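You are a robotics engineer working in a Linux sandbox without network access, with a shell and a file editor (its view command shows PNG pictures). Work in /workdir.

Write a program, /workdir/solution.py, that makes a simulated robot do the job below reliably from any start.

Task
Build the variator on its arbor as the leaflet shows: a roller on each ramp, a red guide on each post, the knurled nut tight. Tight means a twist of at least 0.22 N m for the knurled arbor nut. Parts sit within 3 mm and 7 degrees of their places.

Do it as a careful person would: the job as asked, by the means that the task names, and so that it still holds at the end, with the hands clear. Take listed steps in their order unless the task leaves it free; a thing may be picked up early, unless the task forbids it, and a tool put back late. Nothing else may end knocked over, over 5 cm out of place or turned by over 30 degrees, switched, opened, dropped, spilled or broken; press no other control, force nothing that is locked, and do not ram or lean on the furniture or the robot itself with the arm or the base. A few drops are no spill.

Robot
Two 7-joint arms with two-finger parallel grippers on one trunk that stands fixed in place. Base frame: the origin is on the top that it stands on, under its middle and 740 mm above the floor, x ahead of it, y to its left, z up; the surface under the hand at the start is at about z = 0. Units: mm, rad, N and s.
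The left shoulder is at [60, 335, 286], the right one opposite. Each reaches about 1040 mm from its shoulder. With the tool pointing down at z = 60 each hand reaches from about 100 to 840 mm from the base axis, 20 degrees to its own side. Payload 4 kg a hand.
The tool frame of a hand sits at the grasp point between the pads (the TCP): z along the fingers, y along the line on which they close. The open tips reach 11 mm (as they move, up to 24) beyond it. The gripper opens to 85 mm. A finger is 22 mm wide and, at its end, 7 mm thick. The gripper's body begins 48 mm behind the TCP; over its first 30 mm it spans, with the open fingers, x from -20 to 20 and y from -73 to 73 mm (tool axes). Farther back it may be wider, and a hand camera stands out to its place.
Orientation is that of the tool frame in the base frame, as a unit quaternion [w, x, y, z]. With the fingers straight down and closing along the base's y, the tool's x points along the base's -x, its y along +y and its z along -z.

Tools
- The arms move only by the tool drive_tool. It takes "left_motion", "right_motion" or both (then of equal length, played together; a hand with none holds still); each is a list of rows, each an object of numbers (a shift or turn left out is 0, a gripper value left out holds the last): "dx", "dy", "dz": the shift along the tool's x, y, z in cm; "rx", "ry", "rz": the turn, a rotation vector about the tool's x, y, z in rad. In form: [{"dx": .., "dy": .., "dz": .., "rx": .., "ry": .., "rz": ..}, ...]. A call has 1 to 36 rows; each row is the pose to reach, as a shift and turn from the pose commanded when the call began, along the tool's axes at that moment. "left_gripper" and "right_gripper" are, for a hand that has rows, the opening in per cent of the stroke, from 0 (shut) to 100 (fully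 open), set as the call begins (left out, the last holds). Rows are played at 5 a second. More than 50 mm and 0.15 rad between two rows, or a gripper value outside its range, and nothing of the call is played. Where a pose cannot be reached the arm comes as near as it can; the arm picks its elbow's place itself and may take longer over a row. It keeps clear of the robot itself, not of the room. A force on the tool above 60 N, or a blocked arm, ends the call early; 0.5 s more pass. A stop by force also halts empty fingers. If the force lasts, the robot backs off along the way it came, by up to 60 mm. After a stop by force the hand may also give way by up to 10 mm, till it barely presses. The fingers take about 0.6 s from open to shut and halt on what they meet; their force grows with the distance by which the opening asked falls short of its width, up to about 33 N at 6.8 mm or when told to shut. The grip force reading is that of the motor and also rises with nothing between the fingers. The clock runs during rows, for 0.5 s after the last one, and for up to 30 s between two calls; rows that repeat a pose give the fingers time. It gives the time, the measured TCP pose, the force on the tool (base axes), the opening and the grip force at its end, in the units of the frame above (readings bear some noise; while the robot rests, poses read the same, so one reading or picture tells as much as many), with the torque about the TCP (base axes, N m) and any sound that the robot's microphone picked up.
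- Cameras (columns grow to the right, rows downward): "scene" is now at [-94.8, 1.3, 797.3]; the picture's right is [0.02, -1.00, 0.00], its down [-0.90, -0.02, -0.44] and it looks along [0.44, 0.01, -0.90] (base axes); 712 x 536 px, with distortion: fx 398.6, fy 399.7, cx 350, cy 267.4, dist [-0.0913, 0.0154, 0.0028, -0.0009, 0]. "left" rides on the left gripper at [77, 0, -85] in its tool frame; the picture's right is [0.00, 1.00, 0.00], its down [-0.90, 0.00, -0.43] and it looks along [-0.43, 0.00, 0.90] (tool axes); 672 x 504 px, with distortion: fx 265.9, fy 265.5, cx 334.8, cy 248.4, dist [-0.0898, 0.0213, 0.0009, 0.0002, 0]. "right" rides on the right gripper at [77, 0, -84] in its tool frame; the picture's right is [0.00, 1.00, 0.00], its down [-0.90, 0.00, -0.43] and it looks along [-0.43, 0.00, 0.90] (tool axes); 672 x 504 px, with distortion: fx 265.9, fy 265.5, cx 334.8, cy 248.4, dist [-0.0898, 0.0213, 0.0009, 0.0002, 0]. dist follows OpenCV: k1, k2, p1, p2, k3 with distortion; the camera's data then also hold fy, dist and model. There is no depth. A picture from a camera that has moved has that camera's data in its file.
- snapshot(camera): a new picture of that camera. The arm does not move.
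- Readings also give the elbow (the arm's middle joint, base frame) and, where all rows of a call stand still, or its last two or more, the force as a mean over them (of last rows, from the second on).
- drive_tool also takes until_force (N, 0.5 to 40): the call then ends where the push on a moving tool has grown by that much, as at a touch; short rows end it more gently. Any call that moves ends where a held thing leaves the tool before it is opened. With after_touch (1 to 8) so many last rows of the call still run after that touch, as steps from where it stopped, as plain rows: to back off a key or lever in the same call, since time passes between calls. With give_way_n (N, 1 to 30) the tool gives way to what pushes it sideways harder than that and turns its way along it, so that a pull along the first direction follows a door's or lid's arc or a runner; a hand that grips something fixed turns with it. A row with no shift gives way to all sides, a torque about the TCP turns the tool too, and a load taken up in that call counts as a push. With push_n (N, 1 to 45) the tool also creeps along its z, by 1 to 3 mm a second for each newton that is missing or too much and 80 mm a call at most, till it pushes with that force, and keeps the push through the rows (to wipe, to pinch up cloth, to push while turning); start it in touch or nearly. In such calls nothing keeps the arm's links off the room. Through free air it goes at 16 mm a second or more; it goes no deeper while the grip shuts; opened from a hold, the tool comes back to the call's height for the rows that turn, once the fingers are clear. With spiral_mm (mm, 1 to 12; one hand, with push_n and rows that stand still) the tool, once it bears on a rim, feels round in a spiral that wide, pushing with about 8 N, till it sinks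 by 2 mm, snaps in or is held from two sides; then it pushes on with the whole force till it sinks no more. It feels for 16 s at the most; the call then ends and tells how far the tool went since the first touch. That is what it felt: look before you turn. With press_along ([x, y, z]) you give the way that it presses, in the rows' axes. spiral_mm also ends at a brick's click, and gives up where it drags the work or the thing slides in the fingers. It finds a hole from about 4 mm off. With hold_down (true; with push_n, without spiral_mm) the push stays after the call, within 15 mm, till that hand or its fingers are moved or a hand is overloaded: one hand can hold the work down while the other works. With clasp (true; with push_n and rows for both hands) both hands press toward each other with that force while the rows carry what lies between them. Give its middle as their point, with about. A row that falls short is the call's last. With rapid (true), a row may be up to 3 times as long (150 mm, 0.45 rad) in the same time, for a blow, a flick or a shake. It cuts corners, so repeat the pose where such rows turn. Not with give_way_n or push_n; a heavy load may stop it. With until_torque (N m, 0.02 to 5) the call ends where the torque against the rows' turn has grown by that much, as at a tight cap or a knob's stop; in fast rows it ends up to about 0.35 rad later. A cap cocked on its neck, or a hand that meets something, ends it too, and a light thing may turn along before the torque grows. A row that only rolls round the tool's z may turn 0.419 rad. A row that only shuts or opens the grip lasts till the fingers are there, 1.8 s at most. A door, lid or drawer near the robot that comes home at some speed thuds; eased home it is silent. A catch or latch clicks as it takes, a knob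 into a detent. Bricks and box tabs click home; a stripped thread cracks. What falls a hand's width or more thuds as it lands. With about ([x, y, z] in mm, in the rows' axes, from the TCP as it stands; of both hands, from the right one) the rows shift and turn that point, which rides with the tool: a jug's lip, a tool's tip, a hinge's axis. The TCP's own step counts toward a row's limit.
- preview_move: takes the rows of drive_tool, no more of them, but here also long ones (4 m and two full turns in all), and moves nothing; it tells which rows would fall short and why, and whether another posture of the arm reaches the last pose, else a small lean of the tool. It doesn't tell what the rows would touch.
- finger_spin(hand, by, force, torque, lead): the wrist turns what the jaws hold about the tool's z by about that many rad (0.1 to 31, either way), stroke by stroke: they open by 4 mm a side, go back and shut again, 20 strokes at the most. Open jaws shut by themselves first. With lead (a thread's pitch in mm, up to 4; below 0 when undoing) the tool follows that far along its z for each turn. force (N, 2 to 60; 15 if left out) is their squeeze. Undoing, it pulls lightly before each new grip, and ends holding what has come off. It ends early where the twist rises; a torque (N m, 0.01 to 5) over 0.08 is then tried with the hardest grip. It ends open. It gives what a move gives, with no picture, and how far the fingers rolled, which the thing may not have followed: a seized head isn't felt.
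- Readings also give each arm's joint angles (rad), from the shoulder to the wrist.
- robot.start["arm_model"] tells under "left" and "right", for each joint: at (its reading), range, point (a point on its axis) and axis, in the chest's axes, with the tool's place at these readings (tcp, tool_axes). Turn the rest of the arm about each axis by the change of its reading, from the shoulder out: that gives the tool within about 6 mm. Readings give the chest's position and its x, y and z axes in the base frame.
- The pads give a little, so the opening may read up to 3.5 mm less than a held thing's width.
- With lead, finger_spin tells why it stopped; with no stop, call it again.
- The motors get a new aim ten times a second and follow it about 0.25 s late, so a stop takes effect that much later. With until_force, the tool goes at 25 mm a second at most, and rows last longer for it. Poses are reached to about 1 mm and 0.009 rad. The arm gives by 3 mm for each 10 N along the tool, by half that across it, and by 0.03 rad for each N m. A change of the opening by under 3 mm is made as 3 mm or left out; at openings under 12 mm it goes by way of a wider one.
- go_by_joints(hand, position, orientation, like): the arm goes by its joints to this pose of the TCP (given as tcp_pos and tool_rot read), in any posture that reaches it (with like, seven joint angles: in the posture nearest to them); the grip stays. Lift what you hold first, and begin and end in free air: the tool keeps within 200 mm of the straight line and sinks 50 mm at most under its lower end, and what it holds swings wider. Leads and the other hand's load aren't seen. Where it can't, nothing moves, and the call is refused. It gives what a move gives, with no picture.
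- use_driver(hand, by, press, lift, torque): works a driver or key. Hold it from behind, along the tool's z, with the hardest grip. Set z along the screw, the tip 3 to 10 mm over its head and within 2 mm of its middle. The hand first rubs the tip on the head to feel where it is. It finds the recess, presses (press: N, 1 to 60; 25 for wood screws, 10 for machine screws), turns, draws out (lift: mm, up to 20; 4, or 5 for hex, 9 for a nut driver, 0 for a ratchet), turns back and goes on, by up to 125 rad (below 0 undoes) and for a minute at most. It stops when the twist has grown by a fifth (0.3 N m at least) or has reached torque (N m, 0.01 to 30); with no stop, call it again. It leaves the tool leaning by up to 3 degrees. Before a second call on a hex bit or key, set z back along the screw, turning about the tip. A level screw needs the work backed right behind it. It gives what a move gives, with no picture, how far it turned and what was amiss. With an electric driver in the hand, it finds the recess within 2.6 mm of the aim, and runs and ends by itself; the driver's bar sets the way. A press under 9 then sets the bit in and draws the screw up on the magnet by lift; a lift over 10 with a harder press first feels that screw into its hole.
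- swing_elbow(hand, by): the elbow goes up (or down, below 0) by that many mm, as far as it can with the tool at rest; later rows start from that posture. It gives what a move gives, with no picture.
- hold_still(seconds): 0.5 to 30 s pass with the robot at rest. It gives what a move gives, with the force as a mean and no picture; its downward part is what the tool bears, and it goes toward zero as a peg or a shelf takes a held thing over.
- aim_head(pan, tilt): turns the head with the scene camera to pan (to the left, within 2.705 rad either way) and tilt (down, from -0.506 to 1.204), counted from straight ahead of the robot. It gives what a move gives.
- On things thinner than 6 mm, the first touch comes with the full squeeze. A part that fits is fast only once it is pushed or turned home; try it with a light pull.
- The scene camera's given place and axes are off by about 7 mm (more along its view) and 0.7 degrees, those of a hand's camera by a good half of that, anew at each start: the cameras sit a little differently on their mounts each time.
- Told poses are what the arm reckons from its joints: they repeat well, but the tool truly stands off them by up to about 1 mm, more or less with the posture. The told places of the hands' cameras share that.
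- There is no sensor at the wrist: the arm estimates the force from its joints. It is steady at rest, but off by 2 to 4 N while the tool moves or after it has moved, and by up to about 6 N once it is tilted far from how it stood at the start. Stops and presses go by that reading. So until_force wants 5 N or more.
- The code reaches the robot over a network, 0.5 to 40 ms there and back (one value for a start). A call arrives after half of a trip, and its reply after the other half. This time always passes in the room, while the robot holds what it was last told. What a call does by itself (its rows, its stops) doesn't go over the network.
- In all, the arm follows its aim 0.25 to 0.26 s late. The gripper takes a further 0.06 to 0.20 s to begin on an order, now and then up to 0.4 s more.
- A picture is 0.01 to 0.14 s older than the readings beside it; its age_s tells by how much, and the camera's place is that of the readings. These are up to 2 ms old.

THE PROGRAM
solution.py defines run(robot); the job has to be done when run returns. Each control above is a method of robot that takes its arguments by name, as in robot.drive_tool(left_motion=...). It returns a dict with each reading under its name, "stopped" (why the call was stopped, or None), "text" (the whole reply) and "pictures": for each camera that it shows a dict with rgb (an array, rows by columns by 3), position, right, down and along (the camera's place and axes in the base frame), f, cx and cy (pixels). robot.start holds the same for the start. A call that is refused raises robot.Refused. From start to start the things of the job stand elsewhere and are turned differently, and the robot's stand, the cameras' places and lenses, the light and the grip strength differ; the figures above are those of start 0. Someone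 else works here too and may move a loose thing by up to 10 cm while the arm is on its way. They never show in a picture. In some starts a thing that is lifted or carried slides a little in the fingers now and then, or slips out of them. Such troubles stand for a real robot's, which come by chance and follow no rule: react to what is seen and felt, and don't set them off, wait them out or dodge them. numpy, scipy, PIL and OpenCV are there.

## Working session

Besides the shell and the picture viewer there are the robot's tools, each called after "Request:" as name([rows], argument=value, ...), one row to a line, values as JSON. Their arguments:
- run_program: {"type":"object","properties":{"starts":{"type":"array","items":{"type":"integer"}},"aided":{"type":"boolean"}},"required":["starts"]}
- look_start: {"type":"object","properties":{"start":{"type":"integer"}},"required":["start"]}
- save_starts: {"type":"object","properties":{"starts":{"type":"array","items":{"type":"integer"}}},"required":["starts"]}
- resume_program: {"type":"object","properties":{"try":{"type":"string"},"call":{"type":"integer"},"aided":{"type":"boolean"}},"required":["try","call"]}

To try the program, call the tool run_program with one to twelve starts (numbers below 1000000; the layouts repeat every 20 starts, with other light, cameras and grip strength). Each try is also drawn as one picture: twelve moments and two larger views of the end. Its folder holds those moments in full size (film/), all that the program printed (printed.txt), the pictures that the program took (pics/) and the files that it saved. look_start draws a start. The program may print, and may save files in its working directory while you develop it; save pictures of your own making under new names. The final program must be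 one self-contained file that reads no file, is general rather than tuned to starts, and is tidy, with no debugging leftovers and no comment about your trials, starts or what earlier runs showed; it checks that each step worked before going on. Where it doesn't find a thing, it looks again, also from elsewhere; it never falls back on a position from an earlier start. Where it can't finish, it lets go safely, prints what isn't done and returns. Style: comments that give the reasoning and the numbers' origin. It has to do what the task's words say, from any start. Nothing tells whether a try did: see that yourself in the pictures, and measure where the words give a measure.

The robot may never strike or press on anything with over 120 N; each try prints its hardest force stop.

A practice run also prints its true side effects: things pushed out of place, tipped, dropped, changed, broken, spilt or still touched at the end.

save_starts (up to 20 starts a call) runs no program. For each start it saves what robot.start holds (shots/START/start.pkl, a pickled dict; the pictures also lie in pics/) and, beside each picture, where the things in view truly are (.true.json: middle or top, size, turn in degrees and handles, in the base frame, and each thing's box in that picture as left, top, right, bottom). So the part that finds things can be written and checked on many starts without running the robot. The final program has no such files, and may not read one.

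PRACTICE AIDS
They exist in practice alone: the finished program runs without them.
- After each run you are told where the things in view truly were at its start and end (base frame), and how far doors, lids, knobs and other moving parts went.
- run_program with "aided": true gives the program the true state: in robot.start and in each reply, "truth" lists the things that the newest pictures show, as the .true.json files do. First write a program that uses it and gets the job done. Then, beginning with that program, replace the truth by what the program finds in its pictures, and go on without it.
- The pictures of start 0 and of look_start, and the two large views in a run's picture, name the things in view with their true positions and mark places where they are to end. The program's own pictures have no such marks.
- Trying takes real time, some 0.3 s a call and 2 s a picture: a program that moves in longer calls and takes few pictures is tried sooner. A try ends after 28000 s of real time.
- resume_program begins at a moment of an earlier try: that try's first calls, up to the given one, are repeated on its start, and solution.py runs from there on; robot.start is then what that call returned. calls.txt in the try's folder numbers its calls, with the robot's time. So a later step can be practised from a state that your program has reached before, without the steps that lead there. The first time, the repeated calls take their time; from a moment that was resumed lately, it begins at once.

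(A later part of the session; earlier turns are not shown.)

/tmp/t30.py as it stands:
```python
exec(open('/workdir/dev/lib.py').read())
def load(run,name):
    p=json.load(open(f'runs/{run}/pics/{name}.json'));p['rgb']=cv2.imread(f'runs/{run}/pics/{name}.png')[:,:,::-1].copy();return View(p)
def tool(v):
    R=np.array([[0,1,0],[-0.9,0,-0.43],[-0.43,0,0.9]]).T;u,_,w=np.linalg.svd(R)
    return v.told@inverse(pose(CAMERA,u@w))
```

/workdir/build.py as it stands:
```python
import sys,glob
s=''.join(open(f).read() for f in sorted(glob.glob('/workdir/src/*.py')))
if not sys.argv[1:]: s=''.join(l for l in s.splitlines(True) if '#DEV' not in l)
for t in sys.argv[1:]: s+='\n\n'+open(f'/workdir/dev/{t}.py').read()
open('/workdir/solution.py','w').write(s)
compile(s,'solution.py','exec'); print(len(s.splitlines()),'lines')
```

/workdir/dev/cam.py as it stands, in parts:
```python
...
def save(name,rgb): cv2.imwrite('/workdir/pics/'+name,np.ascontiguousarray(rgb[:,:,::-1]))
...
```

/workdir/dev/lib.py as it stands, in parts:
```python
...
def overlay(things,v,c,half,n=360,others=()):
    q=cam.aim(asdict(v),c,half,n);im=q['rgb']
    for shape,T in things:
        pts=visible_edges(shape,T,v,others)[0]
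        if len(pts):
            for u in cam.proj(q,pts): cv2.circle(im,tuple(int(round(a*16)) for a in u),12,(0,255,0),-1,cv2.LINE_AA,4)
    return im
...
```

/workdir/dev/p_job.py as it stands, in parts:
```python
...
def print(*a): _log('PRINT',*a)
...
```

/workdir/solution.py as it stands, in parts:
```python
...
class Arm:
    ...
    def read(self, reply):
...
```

```bash
cd /workdir; python build.py rec p_job >/dev/null; cp runs/032_start238/solution.py /tmp/final_032.py; cat dev/lib.py; cat > /tmp/t40.py <<'E'
exec(open('/tmp/t30.py').read())
ims=[]
for n in '280_right 289_right 292_right 295_right 306_right 309_right 312_right 323_right 376_right 427_right 630_left 633_left'.split():
    v=load('032_start238',n); im=overlay([],v,np.array([361,91,80.]),60,400); cv2.putText(im,n,(5,20),0,0.6,(255,0,0),2); ims.append(im)
cam.save('a.png',np.vstack([np.hstack(ims[i:i+4]) for i in range(0,12,4)]))
E
python /tmp/t40.py; cp /tmp/final_032.py solution.py
```

```text
import sys,glob,pickle,json; sys.path.insert(0,'/workdir/dev')
import cam
exec(compile(''.join(open(f).read() for f in sorted(glob.glob('/workdir/src/*.py'))),'src','exec'))
_log=lambda *a:print(*a)
np.set_printoptions(precision=2,suppress=True,linewidth=200)
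def records(run):
    out=[]
    with open(f'{run}/rec.pkl','rb') as f:
        while True:
            try: out.append(pickle.load(f))
            except EOFError: return out
def unpack(p): return {**p,'rgb':cv2.imdecode(p['rgb'],cv2.IMREAD_COLOR)}
def asdict(v): return dict(position=v.eye,right=v.pose[:3,0],down=v.pose[:3,1],along=v.pose[:3,2],f=v.focal[0],fy=v.focal[1],cx=v.middle[0],cy=v.middle[1],dist=v.lens,rgb=v.rgb)
def overlay(things,v,c,half,n=360,others=()):
    q=cam.aim(asdict(v),c,half,n);im=q['rgb']
    for shape,T in things:
        pts=visible_edges(shape,T,v,others)[0]
        if len(pts):
            for u in cam.proj(q,pts): cv2.circle(im,tuple(int(round(a*16)) for a in u),12,(0,255,0),-1,cv2.LINE_AA,4)
    return im
def full(things,v):
    im=v.rgb.copy()
    for shape,T in things:
        for u in visible_edges(shape,T,v)[1]: im[int(round(u[1])),int(round(u[0]))]=(0,255,0)
    return im
def truth0(s): return json.load(open(f'/workdir/shots/{s%20}/pics/000_scene.true.json'))['things']
class End(BaseException): pass
class Replay:
    class Refused(Exception): pass
    def __init__(s,run,stop=None):
        s.R=records(run); s.n=0; s.stop=stop; s.start=s._get(0)
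    def _get(s,i):
        r=dict(s.R[i][2])
        if r.get('pictures'): r['pictures']={c:unpack(p) for c,p in r['pictures'].items()}
        return r
    def __getattr__(s,name):
        def call(**kw):
            if name=='preview_move' and (s.n+1>=len(s.R) or s.R[s.n+1][0]!=name): return {}
            s.n+=1
            while s.n<len(s.R) and s.R[s.n][0]=='preview_move' and name!='preview_move': s.n+=1
            if s.n>=len(s.R) or s.n==s.stop: raise End()
            if s.R[s.n][0]!=name: print('DIVERGED at',s.n,name,s.R[s.n][0]); raise End()
            if 'refused' in s.R[s.n][2]: raise s.Refused(s.R[s.n][2]['refused'])
            return s._get(s.n)
        return call
def views_of(run,fixes=None):
    """{call number: View}"""
    R=records(run);out={};last=R[0][2]
    if fixes is None:
        st=pickle.load(open(f'{run}/state.pkl','rb'));fixes={h:st[h][0] for h in('left','right') if h in st}
    for n,(name,kw,r) in enumerate(R):
        if 'time_s' in r and 'left_tcp_pos' in r: last=r
        if name=='snapshot':
            c=kw['camera'];hand=[]
            if c!='scene':
                w,*q=last[c+'_tool_rot'];hand=[(fingers(int(round(last[c+'_width']))),pose(last[c+'_tcp_pos'],Rotation.from_quat([*q,w]).as_matrix()))]
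            out[n]=View(unpack(r['pictures'][c]),fixes.get(c,np.eye(4)),hand);out[n].cam=c
    return out
def survey_of(run):
    """bench, survey views, calibration views, truth"""
    V=views_of(run);st=pickle.load(open(run+'/state.pkl','rb'));rp=Replay(run)
    b=Bench(rp);A=st['right'][1]
    b.arbor=b.board=A;b.leaflet=A@st['leaflet']@shift(z=4)
    sv=[v for h in('left','right') for n,v in V.items() if st[h][3]<n<=st[h][4]]
    cv=[v for h in('left','right') for n,v in V.items() if st[h][2]<n<=st[h][3]]
    return b,sv,cv,truth0(int(run.split('start')[1]))
def states(run):
    out=[]
    with open(f'{run}/states.pkl','rb') as f:
        while True:
            try: out.append(pickle.load(f))
            except EOFError: return out
def run_views(run):
    f=states(run)[0]['fix'];return views_of(run,dict(left=f[0],right=f[1]))
def crop(v,half=30,n=400,z=25,things=()):
    return overlay(things,v,apply(v.hand[0][1],(0,0,z)),half,n)
```

View /workdir/pics/a.png

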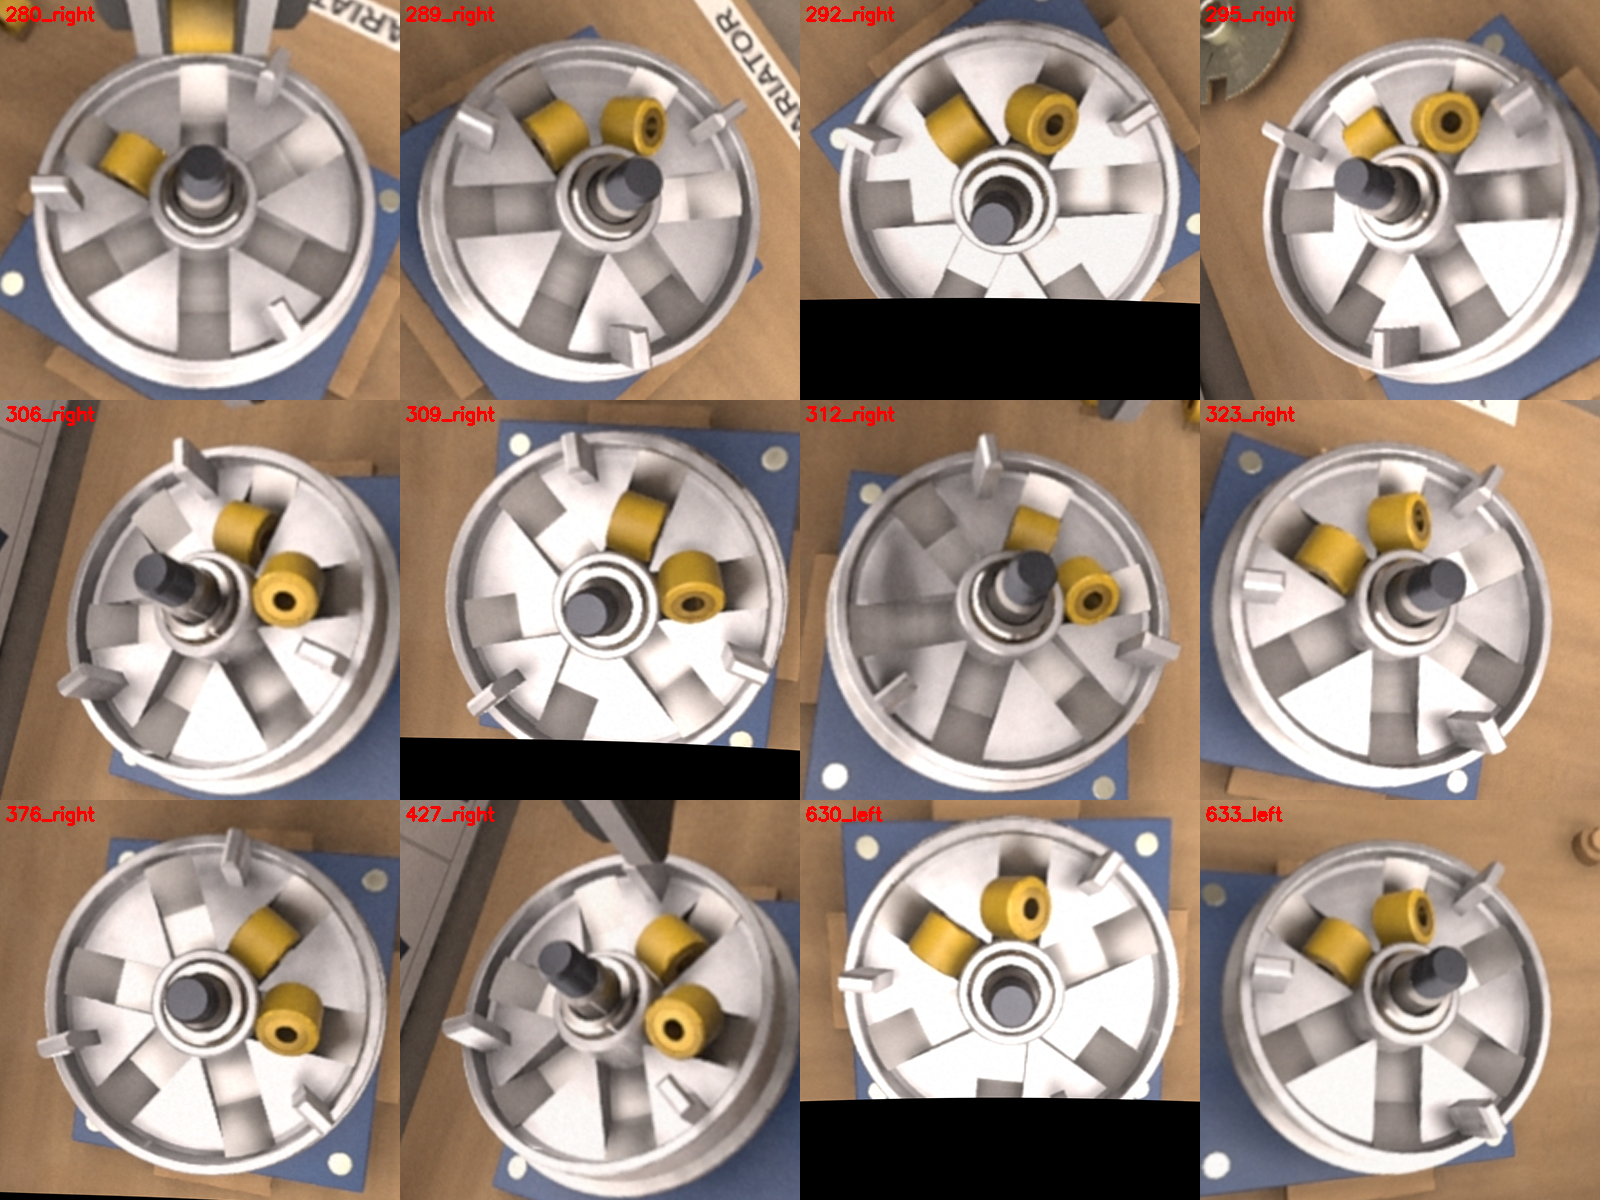

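```bash
cd /workdir; grep -nE '^(2[3-9][0-9]|30[0-5]) ' runs/032_start238/calls.txt | cut -d: -f2 | tr '\n' ';'; echo; cat dev/rec.py; cat dev/p_job.py; cat resume.py; cat src/40_arm.py
```

```text
230 271.4 s preview_move;231 272.7 s drive_tool;232 272.7 s snapshot;233 272.8 s preview_move;234 274.1 s drive_tool;235 274.1 s snapshot;236 275.5 s snapshot;237 275.8 s preview_move;238 277.7 s drive_tool;239 277.8 s snapshot;240 277.8 s preview_move;241 279.2 s drive_tool;242 279.2 s snapshot;243 279.2 s preview_move;244 280.6 s drive_tool;245 280.6 s snapshot;246 281.8 s preview_move;247 283.5 s drive_tool;248 283.5 s preview_move;249 283.5 s snapshot;250 284.9 s drive_tool;251 286.6 s drive_tool;252 287.6 s drive_tool;253 289.7 s drive_tool;254 289.9 s preview_move;255 292.6 s drive_tool;256 292.6 s snapshot;257 294.0 s drive_tool;258 297.0 s drive_tool;259 298.3 s drive_tool;260 299.5 s drive_tool;261 302.0 s drive_tool;262 302.1 s snapshot;263 302.3 s preview_move;264 304.0 s drive_tool;265 304.1 s snapshot;266 304.2 s preview_move;267 305.5 s drive_tool;268 305.5 s snapshot;269 305.6 s preview_move;270 306.9 s drive_tool;271 306.9 s snapshot;272 315.9 s preview_move;273 317.8 s drive_tool;274 319.1 s drive_tool;275 320.6 s drive_tool;276 323.2 s drive_tool;277 324.9 s drive_tool;278 324.9 s snapshot;279 325.2 s preview_move;280 326.5 s drive_tool;281 326.6 s snapshot;282 326.6 s preview_move;283 327.9 s drive_tool;284 328.0 s snapshot;285 328.0 s preview_move;286 329.4 s drive_tool;287 329.4 s snapshot;288 337.5 s preview_move;289 340.0 s drive_tool;290 341.4 s drive_tool;291 342.9 s drive_tool;292 345.4 s drive_tool;293 347.1 s drive_tool;294 347.1 s snapshot;295 347.4 s preview_move;296 349.3 s drive_tool;297 349.4 s snapshot;298 349.4 s preview_move;299 350.7 s drive_tool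;300 350.8 s snapshot;301 350.8 s preview_move;302 352.1 s drive_tool;303 352.2 s snapshot;304 360.7 s preview_move;305 365.0 s drive_tool;
# ---- development only: records every call for replay
import pickle as _pk, time as _tm, traceback as _tb
np.set_printoptions(precision=2,suppress=True,linewidth=200)
class _Rec:
    def __init__(s,robot):
        s._r=robot; s.start=robot.start; s.Refused=robot.Refused; s.f=open('rec.pkl','wb'); s.n=0; s.last=robot.start; s.truth={}
        s._put('start',{},robot.start)
    def _put(s,name,kw,r):
        r=dict(r)
        if r.get('pictures'):
            r['pictures']={c:{**p,'rgb':cv2.imencode('.png',np.ascontiguousarray(p['rgb']),[cv2.IMWRITE_PNG_COMPRESSION,1])[1]} for c,p in r['pictures'].items()}
        _pk.dump((name,kw,r),s.f); s.f.flush()
    def __getattr__(s,name):
        def call(**kw):
            try: r=getattr(s._r,name)(**kw)
            except s.Refused as e:
                s._put(name,kw,{'refused':str(e)}); s.n+=1; _log('REFUSED',name,str(e)[:200]); raise
            s._put(name,kw,r); s.n+=1
            if 'time_s' in r: s.last=r
            if r.get('truth'): s.truth['all']=r['truth']
            if r.get('stopped'): _log('   stop:',name,str(r['stopped'])[:160])
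            return r
        return call
_lf=None; _R=None; _print=print
def _log(*a):
    global _lf
    if _lf is None: _lf=open('log.txt','w')
    _print(f'[{_R.n if _R else 0} {_R.last["time_s"] if _R else 0:.0f}s]',*a,file=_lf,flush=True)
def _nut(arm):
    y=[x['yaw'] for x in _R.truth.get('all',[]) if x['name'].split()[-1]=='nut']
    _log('      nut',y,arm.moment[2],arm.width)
_run=run; _RESUME=None
def print(*a): _log('PRINT',*a)
def _near(kind,T):
    L=_R.truth.get('all') or []
    key={'roller':'weight'}.get(kind.name,kind.name.split()[-1]); c=apply(T,kind.middle)
    L=[x for x in L if key==x['name'].split()[-1]]
    if not L: return None,c
    return min(L,key=lambda x:np.linalg.norm(c-x['centre'])),c
def _truth(kind,T,axes=np.eye(3)):
    x,c=_near(kind,T)
    return f"true-est {(np.array(x['centre'])-c)@axes} tilt {x['tilt']} yaw {x['yaw']}" if x else ''
def _held(arm):
    T=arm.tcp@inverse(arm.grip);t=_truth(arm.load.kind,T,arm.tcp[:3,:3])
    if t: _log('     held',t,'est tilt %.0f'%np.degrees(slant(T[:3,2])))
def _found(part):
    _log('FOUND',part.kind.name,part.pose[:3,3],'tilt %.0f yaw %.1f'%(np.degrees(slant(part.pose[:3,2])),np.degrees(heading(part.pose[:3,0]))),'m %.2f'%getattr(part,'match',0),_truth(part.kind,part.pose))
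def _checkpoint(job):
    b=job.bench
    st=dict(n=_R.n,arbor=b.arbor,board=b.board,leaflet=b.leaflet,fix=[a.fix for a in b.arms],active=b.active and b.active.name,
            parts=[(p.pose,p.fitted,p.staged) for p in b.parts],spots=job.spots,ruler=job.ruler,start={k:_R.start[k] for k in('arm_model','chest position')})
    with open('states.pkl','ab') as f: _pk.dump(st,f)
    _log('CHECKPOINT',sum(p.fitted for p in b.parts),'missing',[p.kind.name for p in b.parts if p.pose is None],'cpu %.0f'%_tm.process_time())
def _restore(job):
    if not _RESUME: return False
    st,b=_RESUME,job.bench
    b.arbor,b.board,b.leaflet,job.spots=st['arbor'],st['board'],st['leaflet'],st['spots']
    job.ruler=st.get('ruler')
    for a,f in zip(b.arms,st['fix']):
        a.fix=f
        if a.name==st['active']: b.active=a
    for p,(T,f,n) in zip(b.parts,st['parts']): p.pose,p.fitted,p.staged=T,f,n
    return True
def run(robot):
    global _R
    if _RESUME: robot.start={**_RESUME['start'],**robot.hold_still(seconds=0.5)}
    robot=_R=_Rec(robot); t=_tm.time()
    try: _run(robot)
    except Exception:
        _log(_tb.format_exc()); _print(_tb.format_exc()[-200:])
    _print('calls',_R.n,'real %.0f s cpu %.0f s'%(_tm.time()-t,_tm.process_time()))
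def _after(job): pass
def _stop(job): return False
_gb=Job.get_bearings
Job.get_bearings=lambda self: _restore(self) or _gb(self)
# python resume.py RUN K [python statements on st]: builds solution.py to resume at the checkpoint with K parts fitted
import sys,pickle,os,base64,numpy as np
run,k=sys.argv[1],int(sys.argv[2]);S=[]
with open(f'runs/{run}/states.pkl','rb') as f:
    while True:
        try: S.append(pickle.load(f))
        except EOFError: break
st=[s for s in S if sum(p[1] for p in s['parts'])==k][0]
st.setdefault('start',{q:pickle.load(open(f'runs/{run}/rec.pkl','rb'))[2][q] for q in('arm_model','chest position')})
for c in sys.argv[3:]: exec(c)
os.system('python build.py rec p_job '+os.environ.get('TAIL',''))
open('solution.py','a').write('\nimport base64\n_RESUME=_pk.loads(base64.b64decode(%r))\n'%base64.b64encode(pickle.dumps(st)))
print('checkpoint at call',st['n'])


# ---------------------------------------------------------------- the arms

class Miss(Exception):
    """A step did not work; the work is looked at anew and the step is tried again."""


UPPER_ARM, FOREARM, WRIST = 420.8, 314.4, 309.5     # link lengths, from the arm model's joints
ROW_MM, ROW_RAD = 40.0, 0.125                       # a little under the limits of a row


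def blend(A, B, share):
    """The pose that lies this share of the way from A to B."""
    return pose(A[:3, 3] + share * (B[:3, 3] - A[:3, 3]),
                pose(turn=share * rotvec(B @ inverse(A)))[:3, :3] @ A[:3, :3])


def differ(A, B):
    """Distance and angle between two poses."""
    return np.linalg.norm(A[:3, 3] - B[:3, 3]), np.linalg.norm(rotvec(B @ inverse(A)))


class Arm:
    """One arm with its gripper and camera."""

    def __init__(self, robot, name):
        self.robot, self.name = robot, name
        foot, shoulder = robot.start["arm_model"][name]["point"][:2]
        self.shoulder = np.array([foot[0], foot[1], shoulder[2]]) + robot.start["chest position"]
        self.side = np.sign(self.shoulder[1])
        self.fix = np.eye(4)        # from the camera's told pose to its true one
        self.load = None            # the part in the fingers
        self.grip = None            # the tool's pose in that part's axes
        self.span = None            # the part's width between the pads
        self.barred = []            # poses that it could not get to
        self.read(robot.start)

    def read(self, reply):
        w, *xyz = reply[self.name + "_tool_rot"]
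        self.tcp = pose(reply[self.name + "_tcp_pos"], Rotation.from_quat([*xyz, w]).as_matrix())
        self.aim = self.tcp         # the commanded pose, which rows count from
        self.width = reply[self.name + "_width"]
        self.moment = np.array(reply[self.name + "_moment"])
        self.force = np.array(reply[self.name + "_force"])  #DEV
        self.wound = self.side * reply[self.name + "_joint angles"][6]      # about the tool's roll
        return reply

    def holding(self):
        """Whether the jaws stand at the load's width; the pads give by up to 3.5 mm."""
        return -4 < self.width - self.span < 2

    def check_grip(self):
        if self.load and not self.holding():
            raise Miss(f"the {self.load.kind.name} has slipped out of the fingers")

    def look(self):
        hand = [(fingers(int(round(self.width))), self.tcp)]
        return View(self.robot.snapshot(camera=self.name)["pictures"][self.name], self.fix, hand)

    # -- reach

    def stretch(self, T):
        """For an array of tool poses, how far each joint is from the middle (0) to the end (1) of its range.

        The joints are worked out for an elbow that stays up. Where they near their ends the arm
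        swings its elbow low instead, and nothing keeps that off the table."""
        z, y = T[:, :3, 2], T[:, :3, 1]
        wrist = T[:, :3, 3] - WRIST * z - self.shoulder
        span, along = np.linalg.norm(wrist, axis=1), unit(wrist)
        level = unit(np.cross(UP, along))
        dip = np.arccos(np.clip((FOREARM ** 2 + span ** 2 - UPPER_ARM ** 2) / (2 * FOREARM * span), -1, 1))
        fore = along * np.cos(dip)[:, None] - np.cross(along, level) * np.sin(dip)[:, None]
        hinge = unit(np.cross(fore, z))
        bend = np.arccos(np.clip((fore * z).sum(1), -1, 1))
        twist = np.arccos(np.clip((level * hinge).sum(1), -1, 1))
        roll = np.arccos(np.clip(-(hinge * y).sum(1), -1, 1))
        inward = -self.side * np.arctan2(wrist[:, 1], wrist[:, 0])
        return np.abs([(span - 490) / 230, (bend - 1.07) / 0.88, twist / 1.9, roll / 2.45,
                       (inward - 0.1) / 1.5, np.minimum(np.hypot(*wrist[:, :2].T) - 400, 0) / 190])

    def strain(self, T):
        """How awkward each of an array of tool poses is; infinite where it is out of reach."""
        shares = self.stretch(T)
        return np.where(shares.max(0) < 1, (shares ** 6).sum(0) + 0.1 * shares[3] ** 2, np.inf)

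    def facing(self, point, roll=0.0, lean=(0.0, 0.0)):
        """Tool pose at a point. Roll and lean count from the arm's own direction to that point."""
        return (pose(point) @ spin(z=heading(point - self.shoulder)) @ spin(*lean)
                @ OUTWARD @ spin(z=roll))

    def polar(self, T, wound=0.0):
        """A pose as the wrist's bearing and distance, the TCP's height, the lean and the roll.

        Paths that are even in these go round the arm's foot and never wind up the last joint."""
        wrist = T[:3, 3] - WRIST * T[:3, 2] - self.shoulder
        R = spin(z=-heading(wrist)) @ T
        lean = unit(np.cross(-UP, R[:3, 2])) * slant(-R[:3, 2])
        roll = wound + wrap(heading((OUTWARD @ spin(*-lean) @ R)[:3, 0]) - wound)
        return np.array([heading(wrist), np.hypot(*wrist[:2]), T[2, 3], *lean[:2], roll])

    @property
    def posture(self):
        """The present pose in those terms. The last joint tells which way round a roll near half a turn is."""
        return self.polar(self.aim, self.wound)

    def unpolar(self, values):
        bearing, distance, height, lean_x, lean_y, roll = values
        T = spin(z=bearing) @ shift(distance) @ spin(lean_x, lean_y) @ OUTWARD @ spin(z=roll) @ shift(z=WRIST)
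        return shift(*self.shoulder[:2], height - T[2, 3]) @ T

    # -- motion

    def rows(self, poses):
        rows, turn = [], np.zeros(3)
        for S in inverse(self.aim) @ np.array(poses):
            # Past half a turn the rotation vector has to go on growing instead of flipping.
            short = rotvec(S)
            turn = min(short, short - 2 * PI * unit(short), key=lambda r: np.linalg.norm(r - turn))
            rows.append(dict(zip(("dx", "dy", "dz", "rx", "ry", "rz"), np.r_[S[:3, 3] / 10, turn].tolist())))
            if np.linalg.norm(turn) > 5.4:
                break
        return {self.name + "_motion": rows}

    def drive(self, poses, width=None, free=True, **how):
        """Play poses as rows, and tell why the call was stopped, if it was."""
        order = self.rows(poses)
        if width is not None:
            order[self.name + "_gripper"] = float(np.clip(width / 0.85, 0, 100))
        way = differ(self.aim, poses[-1])[0]
        stopped = self.read(self.robot.drive_tool(**order, **how))["stopped"]
        if not stopped and np.greater(differ(self.tcp, poses[-1]), (8, 0.1)).any():
            stopped = "it fell short"
        if not stopped:
            # The commanded pose is not told. It is reckoned along, and in free air drawn toward the
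            # reading: only a little after short moves, since the joints stick by up to a millimetre.
            self.aim = blend(poses[-1], self.tcp, free * min(0.8, 0.15 + way / 300))
        return stopped

    def follow(self, path, width=None, pace=1.0):
        """Go along path(0..1) in free air, starting and stopping gently."""
        shares = np.linspace(0, 1, 41)
        poses = [path(s) for s in shares]
        effort = np.cumsum([0] + [np.max(np.divide(differ(a, b), (ROW_MM, ROW_RAD))) / pace + 1e-6
                                  for a, b in zip(poses, poses[1:])])
        calls = int(np.ceil(effort[-1] / 20))
        count = int(effort[-1] / calls) + 3
        speed = np.minimum(np.minimum(np.arange(1, count + 1), np.arange(count, 0, -1)), 2.0)
        for call in range(calls):
            marks = (call + np.cumsum(speed) / speed.sum()) * effort[-1] / calls
            poses = [path(s) for s in np.interp(marks, effort, shares)]
            stopped = self.drive(poses, width)
            self.check_grip()
            if stopped:
                self.barred.append(path(1))
                raise Miss(f"the {self.name} arm was held up: {stopped}")

    def move(self, goal, width=None, pace=1.0):
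        start = self.aim
        self.follow(lambda s: blend(start, goal, s), width, pace)

    def allowed(self, poses):
        """Whether the robot itself finds all these poses in reach and clear of its own body."""
        return not any("fall short" in key for key in self.robot.preview_move(**self.rows(poses)))

    def feel(self, goal, way, force, step):
        """Come to goal from the side that way points to, in rows of this step; tell if a touch ended it.

        The tool trails its aim by up to a millimetre, but steadily while it keeps its direction.
        So the rows count from the reading, and the first of them takes that error out."""
        while True:
            self.aim = self.tcp
            length = (self.tcp[:3, 3] - goal[:3, 3]) @ way
            count = max(1, int(np.ceil(length / step)))
            poses = [pose(way * length * (1 - (k + 1) / count)) @ goal for k in range(min(count, 36))]
            stopped = self.drive(poses, free=False, until_force=force)
            self.check_grip()
            if stopped or count <= 36:
                return bool(stopped)

    def jaws(self, width):
        self.drive([self.aim], width, free=False)
```

```bash
cd /workdir; sed -n '/^def pulley_shape/,$p' src/20_shapes.py
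```

```text
def pulley_shape():
    """Origin at its foot: hub, rim, flange, three posts and the walls of six roller pockets."""
    shape = Shape().tube(12.5, 15.5, 0, 28).tube(46.8, 49.5, 12, 28).tube(12.5, 53.6, 9.3, 11.3)
    shape.tube(15.5, 46.8, 11, 12).circle(12.5, 28).circle(46.7, 28).circle(49.7, 28.3).circle(53.7, 11.3)
    for pocket in SIXTHS:
        for y in (-7.6, 7.6):
            shape.line((17, y, 20), (40, y, 20), pocket)
        shape.box((21, 7.6, 12), (44, 12.1, 19.1), pocket).box((21, -12.1, 12), (44, -7.6, 19.1), pocket)
        shape.box((28, -7.5, 12), (45, 7.5, 19.1), pocket @ spin(z=PI / 6))
    for post in THIRDS:
        shape.box((37, -2.5, 19), (47.1, 2.5, 40), post)
        shape.outline([(37.5, -1.4, 42), (46.6, -1.4, 42), (46.6, 1.4, 42), (37.5, 1.4, 42)], post)
        for y in (-2.5, 2.5):
            shape.line((37, y, 39.6), (37, y, 20), post).line((47.1, y, 39.6), (47.1, y, 28), post)
    return shape


def plate_shape():
    """Origin at its foot: a hub on a disc with three notches."""
    shape = Shape().tube(7.9, 13, 0, 11.75).tube(7.9, 22, 0, 4.9).tube(7.9, 31.85, 0, 3.8)
    shape.circle(7.9, 11.75).circle(13, 11.75)
    edge = np.arcsin(6.3 / 45.7)
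    for notch in THIRDS:
        shape.circle(45.7, 3.45, edge, 2 * PI / 3 - edge, notch)
        shape.outline([(45.2, -6.3, 3.45), (31.85, -6.3, 3.8), (31.85, 6.3, 3.8), (45.2, 6.3, 3.45)],
                      notch, closed=False)
        for a in (0.36, 0.82, 1.28, 1.74):
            shape.box((25, -9.5, 0), (44.6, 9.5, 3.4), notch @ spin(z=a))
    return shape


def guide_shape():
    """Origin at its middle: a wide head above a narrow foot, with a slot that opens toward x."""
    shape = Shape(1.0).box((-6, -9, 0), (-2, 9, 8.5)).box((-6, -6, -8.5), (-2, 6, 8.5))
    shape.outline([(-6, -9, 8.5), (6, -9, 8.5), (6, -2.9, 8.5), (-2, -2.9, 8.5),
                   (-2, 2.9, 8.5), (6, 2.9, 8.5), (6, 9, 8.5), (-6, 9, 8.5)])
    shape.line((-6, -4, -8.5), (-6, 4, -8.5))
    for side in (-1, 1):
        slot, foot, head = side * 2.9, side * 6, side * 9
        shape.box((-6, min(slot, head), 0), (6, max(slot, head), 8.5))
        shape.box((-6, min(slot, foot), -8.5), (6, max(slot, foot), 8.5))
        shape.outline([(-6, head, 8.5), (-6, head, 0), (6, head, 0), (6, head, 8.5)], closed=False)
        shape.line((-6, side * 4.5, -8.5), (6, side * 4.5, -8.5))
        for x in (-6, 6):
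            shape.outline([(x, head, 0), (x, foot, 0), (x, foot, -7)], closed=False)
        for x in (-2, 6):
            shape.line((x, slot, 8.5), (x, slot, -7.5))
    return shape


def arbor_shape():
    """Origin on the table under its axis: base with four screws, collar, shaft and thread."""
    shape = Shape(2.0).box((-60, -65, BOARD_TOP), (60, 65, 27))
    shape.outline([(-60, -65, 27.3), (60, -65, 27.3), (60, 65, 27.3), (-60, 65, 27.3)])
    for x, y in grid([-50, 50], [-55, 55]):
        shape.circle(4.3, 28.2, frame=shift(x, y))
    shape.tube(0, 22, 27.3, 51.2).circle(22, 51.2).wall(22, 28, 51)
    shape.tube(0, 7.5, 51.2, 98.5).wall(7.5, 52, 98.5).tube(0, 6, 98.5, 113).wall(6, 100, 112)
    return shape


def board_shape():
    """The board that the arbor is cleated to, in the arbor's axes."""
    shape = Shape(6.0).box((-150, -350, 0), (130, 350, BOARD_TOP))
    return shape.outline([(x, y, BOARD_TOP) for x, y in ((-150, -350), (130, -350), (130, 350), (-150, 350))])


def leaflet_shape():
    """Origin on the table under the middle of its lower edge; it leans back by 30 degrees."""
    face = shift(z=0.5) @ spin(y=PI / 6)
    shape = Shape(6.0).box((0, -210, 0), (60, 210, 305), face)
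    return shape.outline([(0, -210, 0), (0, 210, 0), (0, 210, 305), (0, -210, 305)], face)


ARBOR, BOARD, LEAFLET = arbor_shape(), board_shape(), leaflet_shape()
BASE = Shape().box((-59, -64, 0), (59, 64, 28.2))          # the top of the arbor's base, within its bevel
CLEATS = Shape().box((-69, -31, 0), (69, 31, 21)).box((-31, -74, 0), (31, 74, 21))
TABLE = Shape().box((-2000, -2000, -100), (2000, 2000, 0))
WALL = Shape().box((200, -2000, 0), (400, 2000, 1500))      # behind the leaflet, from where the table ends


# ---------------------------------------------------------------- the hand (tool axes)

CAMERA = np.array([77.0, 0.0, -85.0])


def fingertip(width):
    """How far the tips stand beyond the TCP. They swing on 57.5 mm links.

    That is 11 mm when open, and 0.7 mm more by which the arm hangs lower than it reckons."""
    return np.sqrt(57.5 ** 2 - (width / 2 - 5.5) ** 2) - 32.3


@lru_cache(maxsize=None)
def fingers(width):
    """Pads, their backs, the links and the palm at a width in whole mm."""
    tip, y = fingertip(width), width / 2
    shape = Shape().box((-20, -40, -100), (20, 40, -48))
    for side in (np.eye(4), spin(z=PI)):
        shape.box((-11, y, tip - 37.5), (11, y + 7, tip), side)
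        shape.box((-7.5, y + 7, tip - 37.5), (7.5, y + 12, tip - 6), side)
        shape.box((-20, y, -100), (20, min(73, y + 45), tip - 36), side)
    return shape


# Points through the camera and the wrist. Thin things fit between them, so they need 13 mm of room.
WRIST_POINTS = (Shape().box((38, -45, -118), (101, 45, -82)).box((38, -45, -190), (80, 45, -165))
                .tube(38, 42, -350, -78).bulk(18.0))


@lru_cache(maxsize=None)
def hand_points(width):
    """Points on the outside of the fingers, closest together on the pads, and those of the wrist."""
    pads, links = Shape(), Shape()
    for box in fingers(width).boxes:
        (pads if box[1][0] < 12 else links).boxes.append(box)
    points = np.vstack([pads.bulk(4.0), links.bulk(9.0)])
    return np.vstack([points[fingers(width).gap(points) > -0.01], WRIST_POINTS])


@lru_cache(maxsize=None)
def hand_corners(width):
    """The few of those points that can be the first to meet a floor."""
    return hand_points(width)[ConvexHull(hand_points(width)).vertices]
```

```bash
cd /workdir; cat > solution.py <<'E'
def run(robot):
    s=robot.start
    print({k:s.get(k) for k in ('right_tcp_pos','right_tool_rot','right_force','right_width','stopped')})
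    r=robot.snapshot(camera='right')
    r2=robot.snapshot(camera='scene')
    for x in r.get('truth',[]):
        if ('roller' in x['name'] and x['centre'][2]>60) or 'pulley' in x['name']: print(x)
E
```

```text
(no output)
```

Request:
resume_program(try="032_start238", call=258, aided=true)

```text
start 238: the program ran to its end; ended at 297 s after 2 calls; force stops 0; side effects: va roller5 is still touched; picture: runs/033_start238/film.png
truly, at the start (base frame, mm): brass spacer middle [265.0, 230.0, 23.0], turned -90.0 degrees; drive boss middle [240.0, 90.0, 29.0], turned -53.0 degrees; variator pulley middle [395.0, 280.0, 33.0], turned -90.0 degrees; roller weight middle [255.0, -40.0, 21.0], turned -90.0 degrees; roller weight middle [255.0, -95.0, 21.0], turned -90.0 degrees; roller weight middle [255.0, -150.0, 21.0], turned -90.0 degrees; roller weight middle [310.0, -40.0, 21.0], turned -90.0 degrees; roller weight middle [310.0, -95.0, 21.0], turned -90.0 degrees; roller weight middle [310.0, -150.0, 21.0], turned -90.0 degrees; ramp plate middle [415.0, -80.0, 26.0], turned -90.0 degrees; slide guide middle [196.0, -223.0, 9.0], turned -18.0 degrees; slide guide middle [440.0, -233.0, 21.0], turned 171.0 degrees; slide guide middle [487.0, -190.0, 21.0], turned 111.0 degrees; arbor washer middle [435.0, -185.0, 22.0], turned -90.0 degrees; knurled arbor nut middle [222.0, 393.0, 20.0], turned 58.0 degrees; variator arbor middle [360.0, 90.0, 63.0], turned -90.0 degrees
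truly, at the end (base frame, mm): brass spacer middle [360.0, 91.0, 55.0], turned -95.0 degrees; drive boss middle [360.0, 90.0, 74.0], turned -57.0 degrees; variator pulley middle [359.0, 90.0, 78.0], turned -90.0 degrees; roller weight middle [255.0, -40.0, 21.0], turned -90.0 degrees; roller weight middle [255.0, -95.0, 21.0], turned -90.0 degrees; roller weight middle [359.0, 65.0, 77.0], turned -90.0 degrees; roller weight middle [310.0, -40.0, 21.0], turned -90.0 degrees; roller weight middle [310.0, -95.0, 21.0], turned -90.0 degrees; roller weight middle [337.0, 78.0, 91.0], turned -150.0 degrees; ramp plate middle [415.0, -80.0, 26.0], turned -90.0 degrees; slide guide middle [196.0, -223.0, 9.0], turned -18.0 degrees; slide guide middle [440.0, -233.0, 21.0], turned 171.0 degrees; slide guide middle [487.0, -190.0, 21.0], turned 111.0 degrees; arbor washer middle [435.0, -185.0, 22.0], turned -90.0 degrees; knurled arbor nut middle [222.0, 393.0, 20.0], turned 58.0 degrees; variator arbor middle [360.0, 90.0, 63.0], turned -90.0 degrees
{'right_tcp_pos': [340.3, 79.1, 117.2], 'right_tool_rot': [-0.002, 0.967, 0.255, 0.0], 'right_force': [-0.4, 0.6, 1.9], 'right_width': 14.0, 'stopped': None}
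{'name': 'variator pulley', 'centre': [359.0, 90.0, 78.0], 'size': [108.0, 106.0, 41.0], 'yaw': -90.0, 'tilt': 0, 'foot_top_z': [57.0, 98.0]}
{'name': 'roller weight', 'centre': [359.0, 65.0, 77.0], 'size': [18.0, 18.0, 14.0], 'yaw': -90.0, 'tilt': 90, 'foot_top_z': [68.0, 86.0]}
{'name': 'roller weight', 'centre': [337.0, 78.0, 91.0], 'size': [18.0, 18.0, 14.0], 'yaw': -150.0, 'tilt': 90, 'foot_top_z': [81.0, 100.0]}
```

Request:
resume_program(try="032_start238", call=259, aided=true)

```text
start 238: the program ran to its end; ended at 298 s after 2 calls; force stops 0; side effects: va roller5 is still touched; picture: runs/034_start238/film.png
truly, at the start (base frame, mm): brass spacer middle [265.0, 230.0, 23.0], turned -90.0 degrees; drive boss middle [240.0, 90.0, 29.0], turned -53.0 degrees; variator pulley middle [395.0, 280.0, 33.0], turned -90.0 degrees; roller weight middle [255.0, -40.0, 21.0], turned -90.0 degrees; roller weight middle [255.0, -95.0, 21.0], turned -90.0 degrees; roller weight middle [255.0, -150.0, 21.0], turned -90.0 degrees; roller weight middle [310.0, -40.0, 21.0], turned -90.0 degrees; roller weight middle [310.0, -95.0, 21.0], turned -90.0 degrees; roller weight middle [310.0, -150.0, 21.0], turned -90.0 degrees; ramp plate middle [415.0, -80.0, 26.0], turned -90.0 degrees; slide guide middle [196.0, -223.0, 9.0], turned -18.0 degrees; slide guide middle [440.0, -233.0, 21.0], turned 171.0 degrees; slide guide middle [487.0, -190.0, 21.0], turned 111.0 degrees; arbor washer middle [435.0, -185.0, 22.0], turned -90.0 degrees; knurled arbor nut middle [222.0, 393.0, 20.0], turned 58.0 degrees; variator arbor middle [360.0, 90.0, 63.0], turned -90.0 degrees
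truly, at the end (base frame, mm): drive boss middle [360.0, 90.0, 74.0], turned -57.0 degrees; variator pulley middle [359.0, 90.0, 78.0], turned -90.0 degrees; roller weight middle [255.0, -40.0, 21.0], turned -90.0 degrees; roller weight middle [255.0, -95.0, 21.0], turned -90.0 degrees; roller weight middle [359.0, 65.0, 77.0], turned -90.0 degrees; roller weight middle [310.0, -40.0, 21.0], turned -90.0 degrees; roller weight middle [310.0, -95.0, 21.0], turned -90.0 degrees; roller weight middle [337.0, 78.0, 85.0], turned -150.0 degrees; ramp plate middle [415.0, -80.0, 26.0], turned -90.0 degrees; slide guide middle [196.0, -223.0, 9.0], turned -18.0 degrees; slide guide middle [440.0, -233.0, 21.0], turned 171.0 degrees; slide guide middle [487.0, -190.0, 21.0], turned 111.0 degrees; arbor washer middle [435.0, -185.0, 22.0], turned -90.0 degrees; knurled arbor nut middle [222.0, 393.0, 20.0], turned 58.0 degrees; variator arbor middle [360.0, 90.0, 63.0], turned -90.0 degrees; variator parts board middle [350.0, 90.0, 13.0], turned -90.0 degrees
{'right_tcp_pos': [339.6, 79.2, 111.5], 'right_tool_rot': [-0.003, 0.967, 0.255, 0.0], 'right_force': [-0.7, -0.6, 5.4], 'right_width': 14.0, 'stopped': None}
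{'name': 'variator pulley', 'centre': [359.0, 90.0, 78.0], 'size': [108.0, 106.0, 41.0], 'yaw': -90.0, 'tilt': 0, 'foot_top_z': [57.0, 98.0]}
{'name': 'roller weight', 'centre': [359.0, 65.0, 77.0], 'size': [18.0, 18.0, 14.0], 'yaw': -90.0, 'tilt': 90, 'foot_top_z': [68.0, 86.0]}
{'name': 'roller weight', 'centre': [337.0, 78.0, 85.0], 'size': [18.0, 18.0, 14.0], 'yaw': -150.0, 'tilt': 90, 'foot_top_z': [76.0, 94.0]}
```

Request:
resume_program(try="032_start238", call=260, aided=true)

```text
start 238: the program ran to its end; ended at 300 s after 2 calls; force stops 0; side effects: va roller5 is still touched; picture: runs/035_start238/film.png
truly, at the start (base frame, mm): brass spacer middle [265.0, 230.0, 23.0], turned -90.0 degrees; drive boss middle [240.0, 90.0, 29.0], turned -53.0 degrees; variator pulley middle [395.0, 280.0, 33.0], turned -90.0 degrees; roller weight middle [255.0, -40.0, 21.0], turned -90.0 degrees; roller weight middle [255.0, -95.0, 21.0], turned -90.0 degrees; roller weight middle [255.0, -150.0, 21.0], turned -90.0 degrees; roller weight middle [310.0, -40.0, 21.0], turned -90.0 degrees; roller weight middle [310.0, -95.0, 21.0], turned -90.0 degrees; roller weight middle [310.0, -150.0, 21.0], turned -90.0 degrees; ramp plate middle [415.0, -80.0, 26.0], turned -90.0 degrees; slide guide middle [196.0, -223.0, 9.0], turned -18.0 degrees; slide guide middle [440.0, -233.0, 21.0], turned 171.0 degrees; slide guide middle [487.0, -190.0, 21.0], turned 111.0 degrees; arbor washer middle [435.0, -185.0, 22.0], turned -90.0 degrees; knurled arbor nut middle [222.0, 393.0, 20.0], turned 58.0 degrees; variator arbor middle [360.0, 90.0, 63.0], turned -90.0 degrees
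truly, at the end (base frame, mm): drive boss middle [360.0, 90.0, 74.0], turned -57.0 degrees; variator pulley middle [359.0, 90.0, 78.0], turned -90.0 degrees; roller weight middle [255.0, -40.0, 21.0], turned -90.0 degrees; roller weight middle [255.0, -95.0, 21.0], turned -90.0 degrees; roller weight middle [359.0, 65.0, 77.0], turned -90.0 degrees; roller weight middle [310.0, -40.0, 21.0], turned -90.0 degrees; roller weight middle [310.0, -95.0, 21.0], turned -90.0 degrees; roller weight middle [337.0, 78.0, 84.0], turned -151.0 degrees; ramp plate middle [415.0, -80.0, 26.0], turned -90.0 degrees; slide guide middle [196.0, -223.0, 9.0], turned -18.0 degrees; slide guide middle [440.0, -233.0, 21.0], turned 171.0 degrees; slide guide middle [487.0, -190.0, 21.0], turned 111.0 degrees; arbor washer middle [435.0, -185.0, 22.0], turned -90.0 degrees; knurled arbor nut middle [222.0, 393.0, 20.0], turned 58.0 degrees; variator arbor middle [360.0, 90.0, 63.0], turned -90.0 degrees; variator parts board middle [350.0, 90.0, 13.0], turned -90.0 degrees
{'right_tcp_pos': [339.6, 78.1, 110.1], 'right_tool_rot': [-0.003, 0.967, 0.255, 0.0], 'right_force': [-0.1, 0.8, 2.1], 'right_width': 16.0, 'stopped': None}
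{'name': 'variator pulley', 'centre': [359.0, 90.0, 78.0], 'size': [108.0, 106.0, 41.0], 'yaw': -90.0, 'tilt': 0, 'foot_top_z': [57.0, 98.0]}
{'name': 'roller weight', 'centre': [359.0, 65.0, 77.0], 'size': [18.0, 18.0, 14.0], 'yaw': -90.0, 'tilt': 90, 'foot_top_z': [68.0, 86.0]}
{'name': 'roller weight', 'centre': [337.0, 78.0, 84.0], 'size': [18.0, 18.0, 14.0], 'yaw': -151.0, 'tilt': 76, 'foot_top_z': [73.0, 94.0]}
```

```bash
cd /workdir; ls runs/03[345]_start238/pics; cat > /tmp/t41.py <<'E'
exec(open('/tmp/t30.py').read())
ims=[]
for r in ('033','034','035'):
    n=sorted(glob.glob(f'runs/{r}_start238/pics/*right.png'))[-1].split('/')[-1][:-4]
    v=load(r+'_start238',n); im=overlay([],v,np.array([337,78,85.]),35,450); ims.append(im)
cam.save('a.png',np.hstack(ims))
E
python /tmp/t41.py; ls runs/*/log.txt | wc -l; grep -h -A9 "put seat" runs/031_start210/log.txt | sed -n 30,75p | cut -c1-170
```

```text
runs/033_start238/pics:
289_right.json
289_right.png
290_scene.json
290_scene.png

runs/034_start238/pics:
291_right.json
291_right.png
292_scene.json
292_scene.png

runs/035_start238/pics:
292_right.json
292_right.png
293_scene.json
293_scene.png
99
[225 279s]   plan right cost 3.0 span 14 seat rise 5.25 lean 0.26 [-4.    0.   28.68]
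[229 282s]   hover [ 0.39 -0.47  0.  ] score 0.64
[232 287s]   grip [-0.17 -0.24 -0.17] width 13.9 14 [ 1.2 -0.3  1.8]
--
[236 292s]   put seat [362.32  15.44  82.55] rise 5.25 lean 0.00
[238 296s]   pause [ 0.4  -0.06  5.04]
[239 297s]   down False [ 0.1  -0.16 -0.76] [ 0.6 -1.  -0.5]
[252 306s]   turn 0.0
[252 306s]   pulley [-0.06  0.13  0.  ] 0.3 -> 0.3 deg true-est [-0.14  0.94  1.  ] tilt 0 yaw -89.0
[252 306s] FOUND roller [362.54  15.87  77.3 ] tilt 90 yaw 179.8 m 0.50 true-est [-0.54  1.13 -0.3 ] tilt 90 yaw -89.0
[252 306s]   seat off [ 0.25  0.01 -0.  ] angle 0.6
[252 306s] CHECKPOINT 4 missing [] cpu 86
[262 312s] FOUND roller [ 257.57 -199.4    21.  ] tilt 90 yaw 179.8 m 0.65 true-est [-0.57  0.4   0.  ] tilt 90 yaw -90.0
[262 312s]   plan left cost 3.2 span 14 seat rise 5.25 lean 0.00 [ 4.    0.   28.68]
--
[276 335s]   put seat [384.86  27.59  81.8 ] rise 4.5 lean 0.00
[278 339s]   pause [-0.47  0.3   6.77]
[279 340s]   down False [ 0.63 -1.    2.47] [-2.9  1.   9.4]
[282 342s]   load 0.40 [0.08 0.05 0.03] [-0.01 -0.    0.2 ] w 13.9
[282 342s]      held true-est [-0.41 -0.72  0.18] tilt 90 yaw -30.0 est tilt 90
[282 342s]   stack [0.18 0.3  0.  ]
[282 342s]   turn -0.6
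[282 342s]   pulley [0.   0.01 0.  ] -0.3 -> -0.2 deg true-est [-0.9   1.45  1.  ] tilt 0 yaw -90.0
[284 344s]   pause [-0.18  0.52  5.64]
[285 345s]   down False [0.02 0.02 0.04] [-1.2  0.7  2.9]
--
[330 392s]   put seat [339.74  70.92  81.8 ] rise 4.5 lean 0.00
[332 397s]   pause [0.24 0.11 5.92]
[333 398s]   down False [ 0.14  0.01 -0.68] [ 1.6 -0.2  0.6]
[346 407s]   turn -1.1
[346 407s]   pulley [-0.82  0.11  0.  ] -2.5 -> -2.5 deg true-est [-0.18  0.27  1.  ] tilt 0 yaw -92.0
[346 407s]      re 0.62 [ 0.34 -0.09 -0.31]
[346 407s]      re 0.63 [-0.09 -0.04 -0.13]
[346 407s] FOUND roller [339.92  71.63  77.3 ] tilt 90 yaw -63.1 m 0.50 true-est [ 0.08  0.37 -0.3 ] tilt 90 yaw -152.0
[346 407s]   seat off [ 0.1  -0.47 -0.  ] angle 0.6
[346 407s] CHECKPOINT 6 missing [] cpu 96
--
[367 428s]   put seat [341.02  97.01  81.05] rise 3.75 lean 0.00
[369 433s]   pause [ 0.24 -0.2   6.32]
[370 434s]   down False [ 0.24  0.4  -1.28] [ 0.4 -1.3  0.7]
[383 443s]   turn 0.6
[383 443s]   pulley [ 0.94 -0.52  0.  ] -1.9 -> -2.7 deg true-est [-0.47  1.21  1.  ] tilt 0 yaw -93.0
[383 443s]      re 0.58 [0.31 0.13 0.74]
[383 443s]      re 0.53 [0.15 0.63 1.39]
[383 443s]      re 0.56 [ 0.3  -0.12  0.77]
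[383 443s] FOUND roller [342.64  96.35  77.3 ] tilt 90 yaw 56.5 m 0.58 true-est [-0.64  0.65 -0.3 ] tilt 90 yaw 148.0
```

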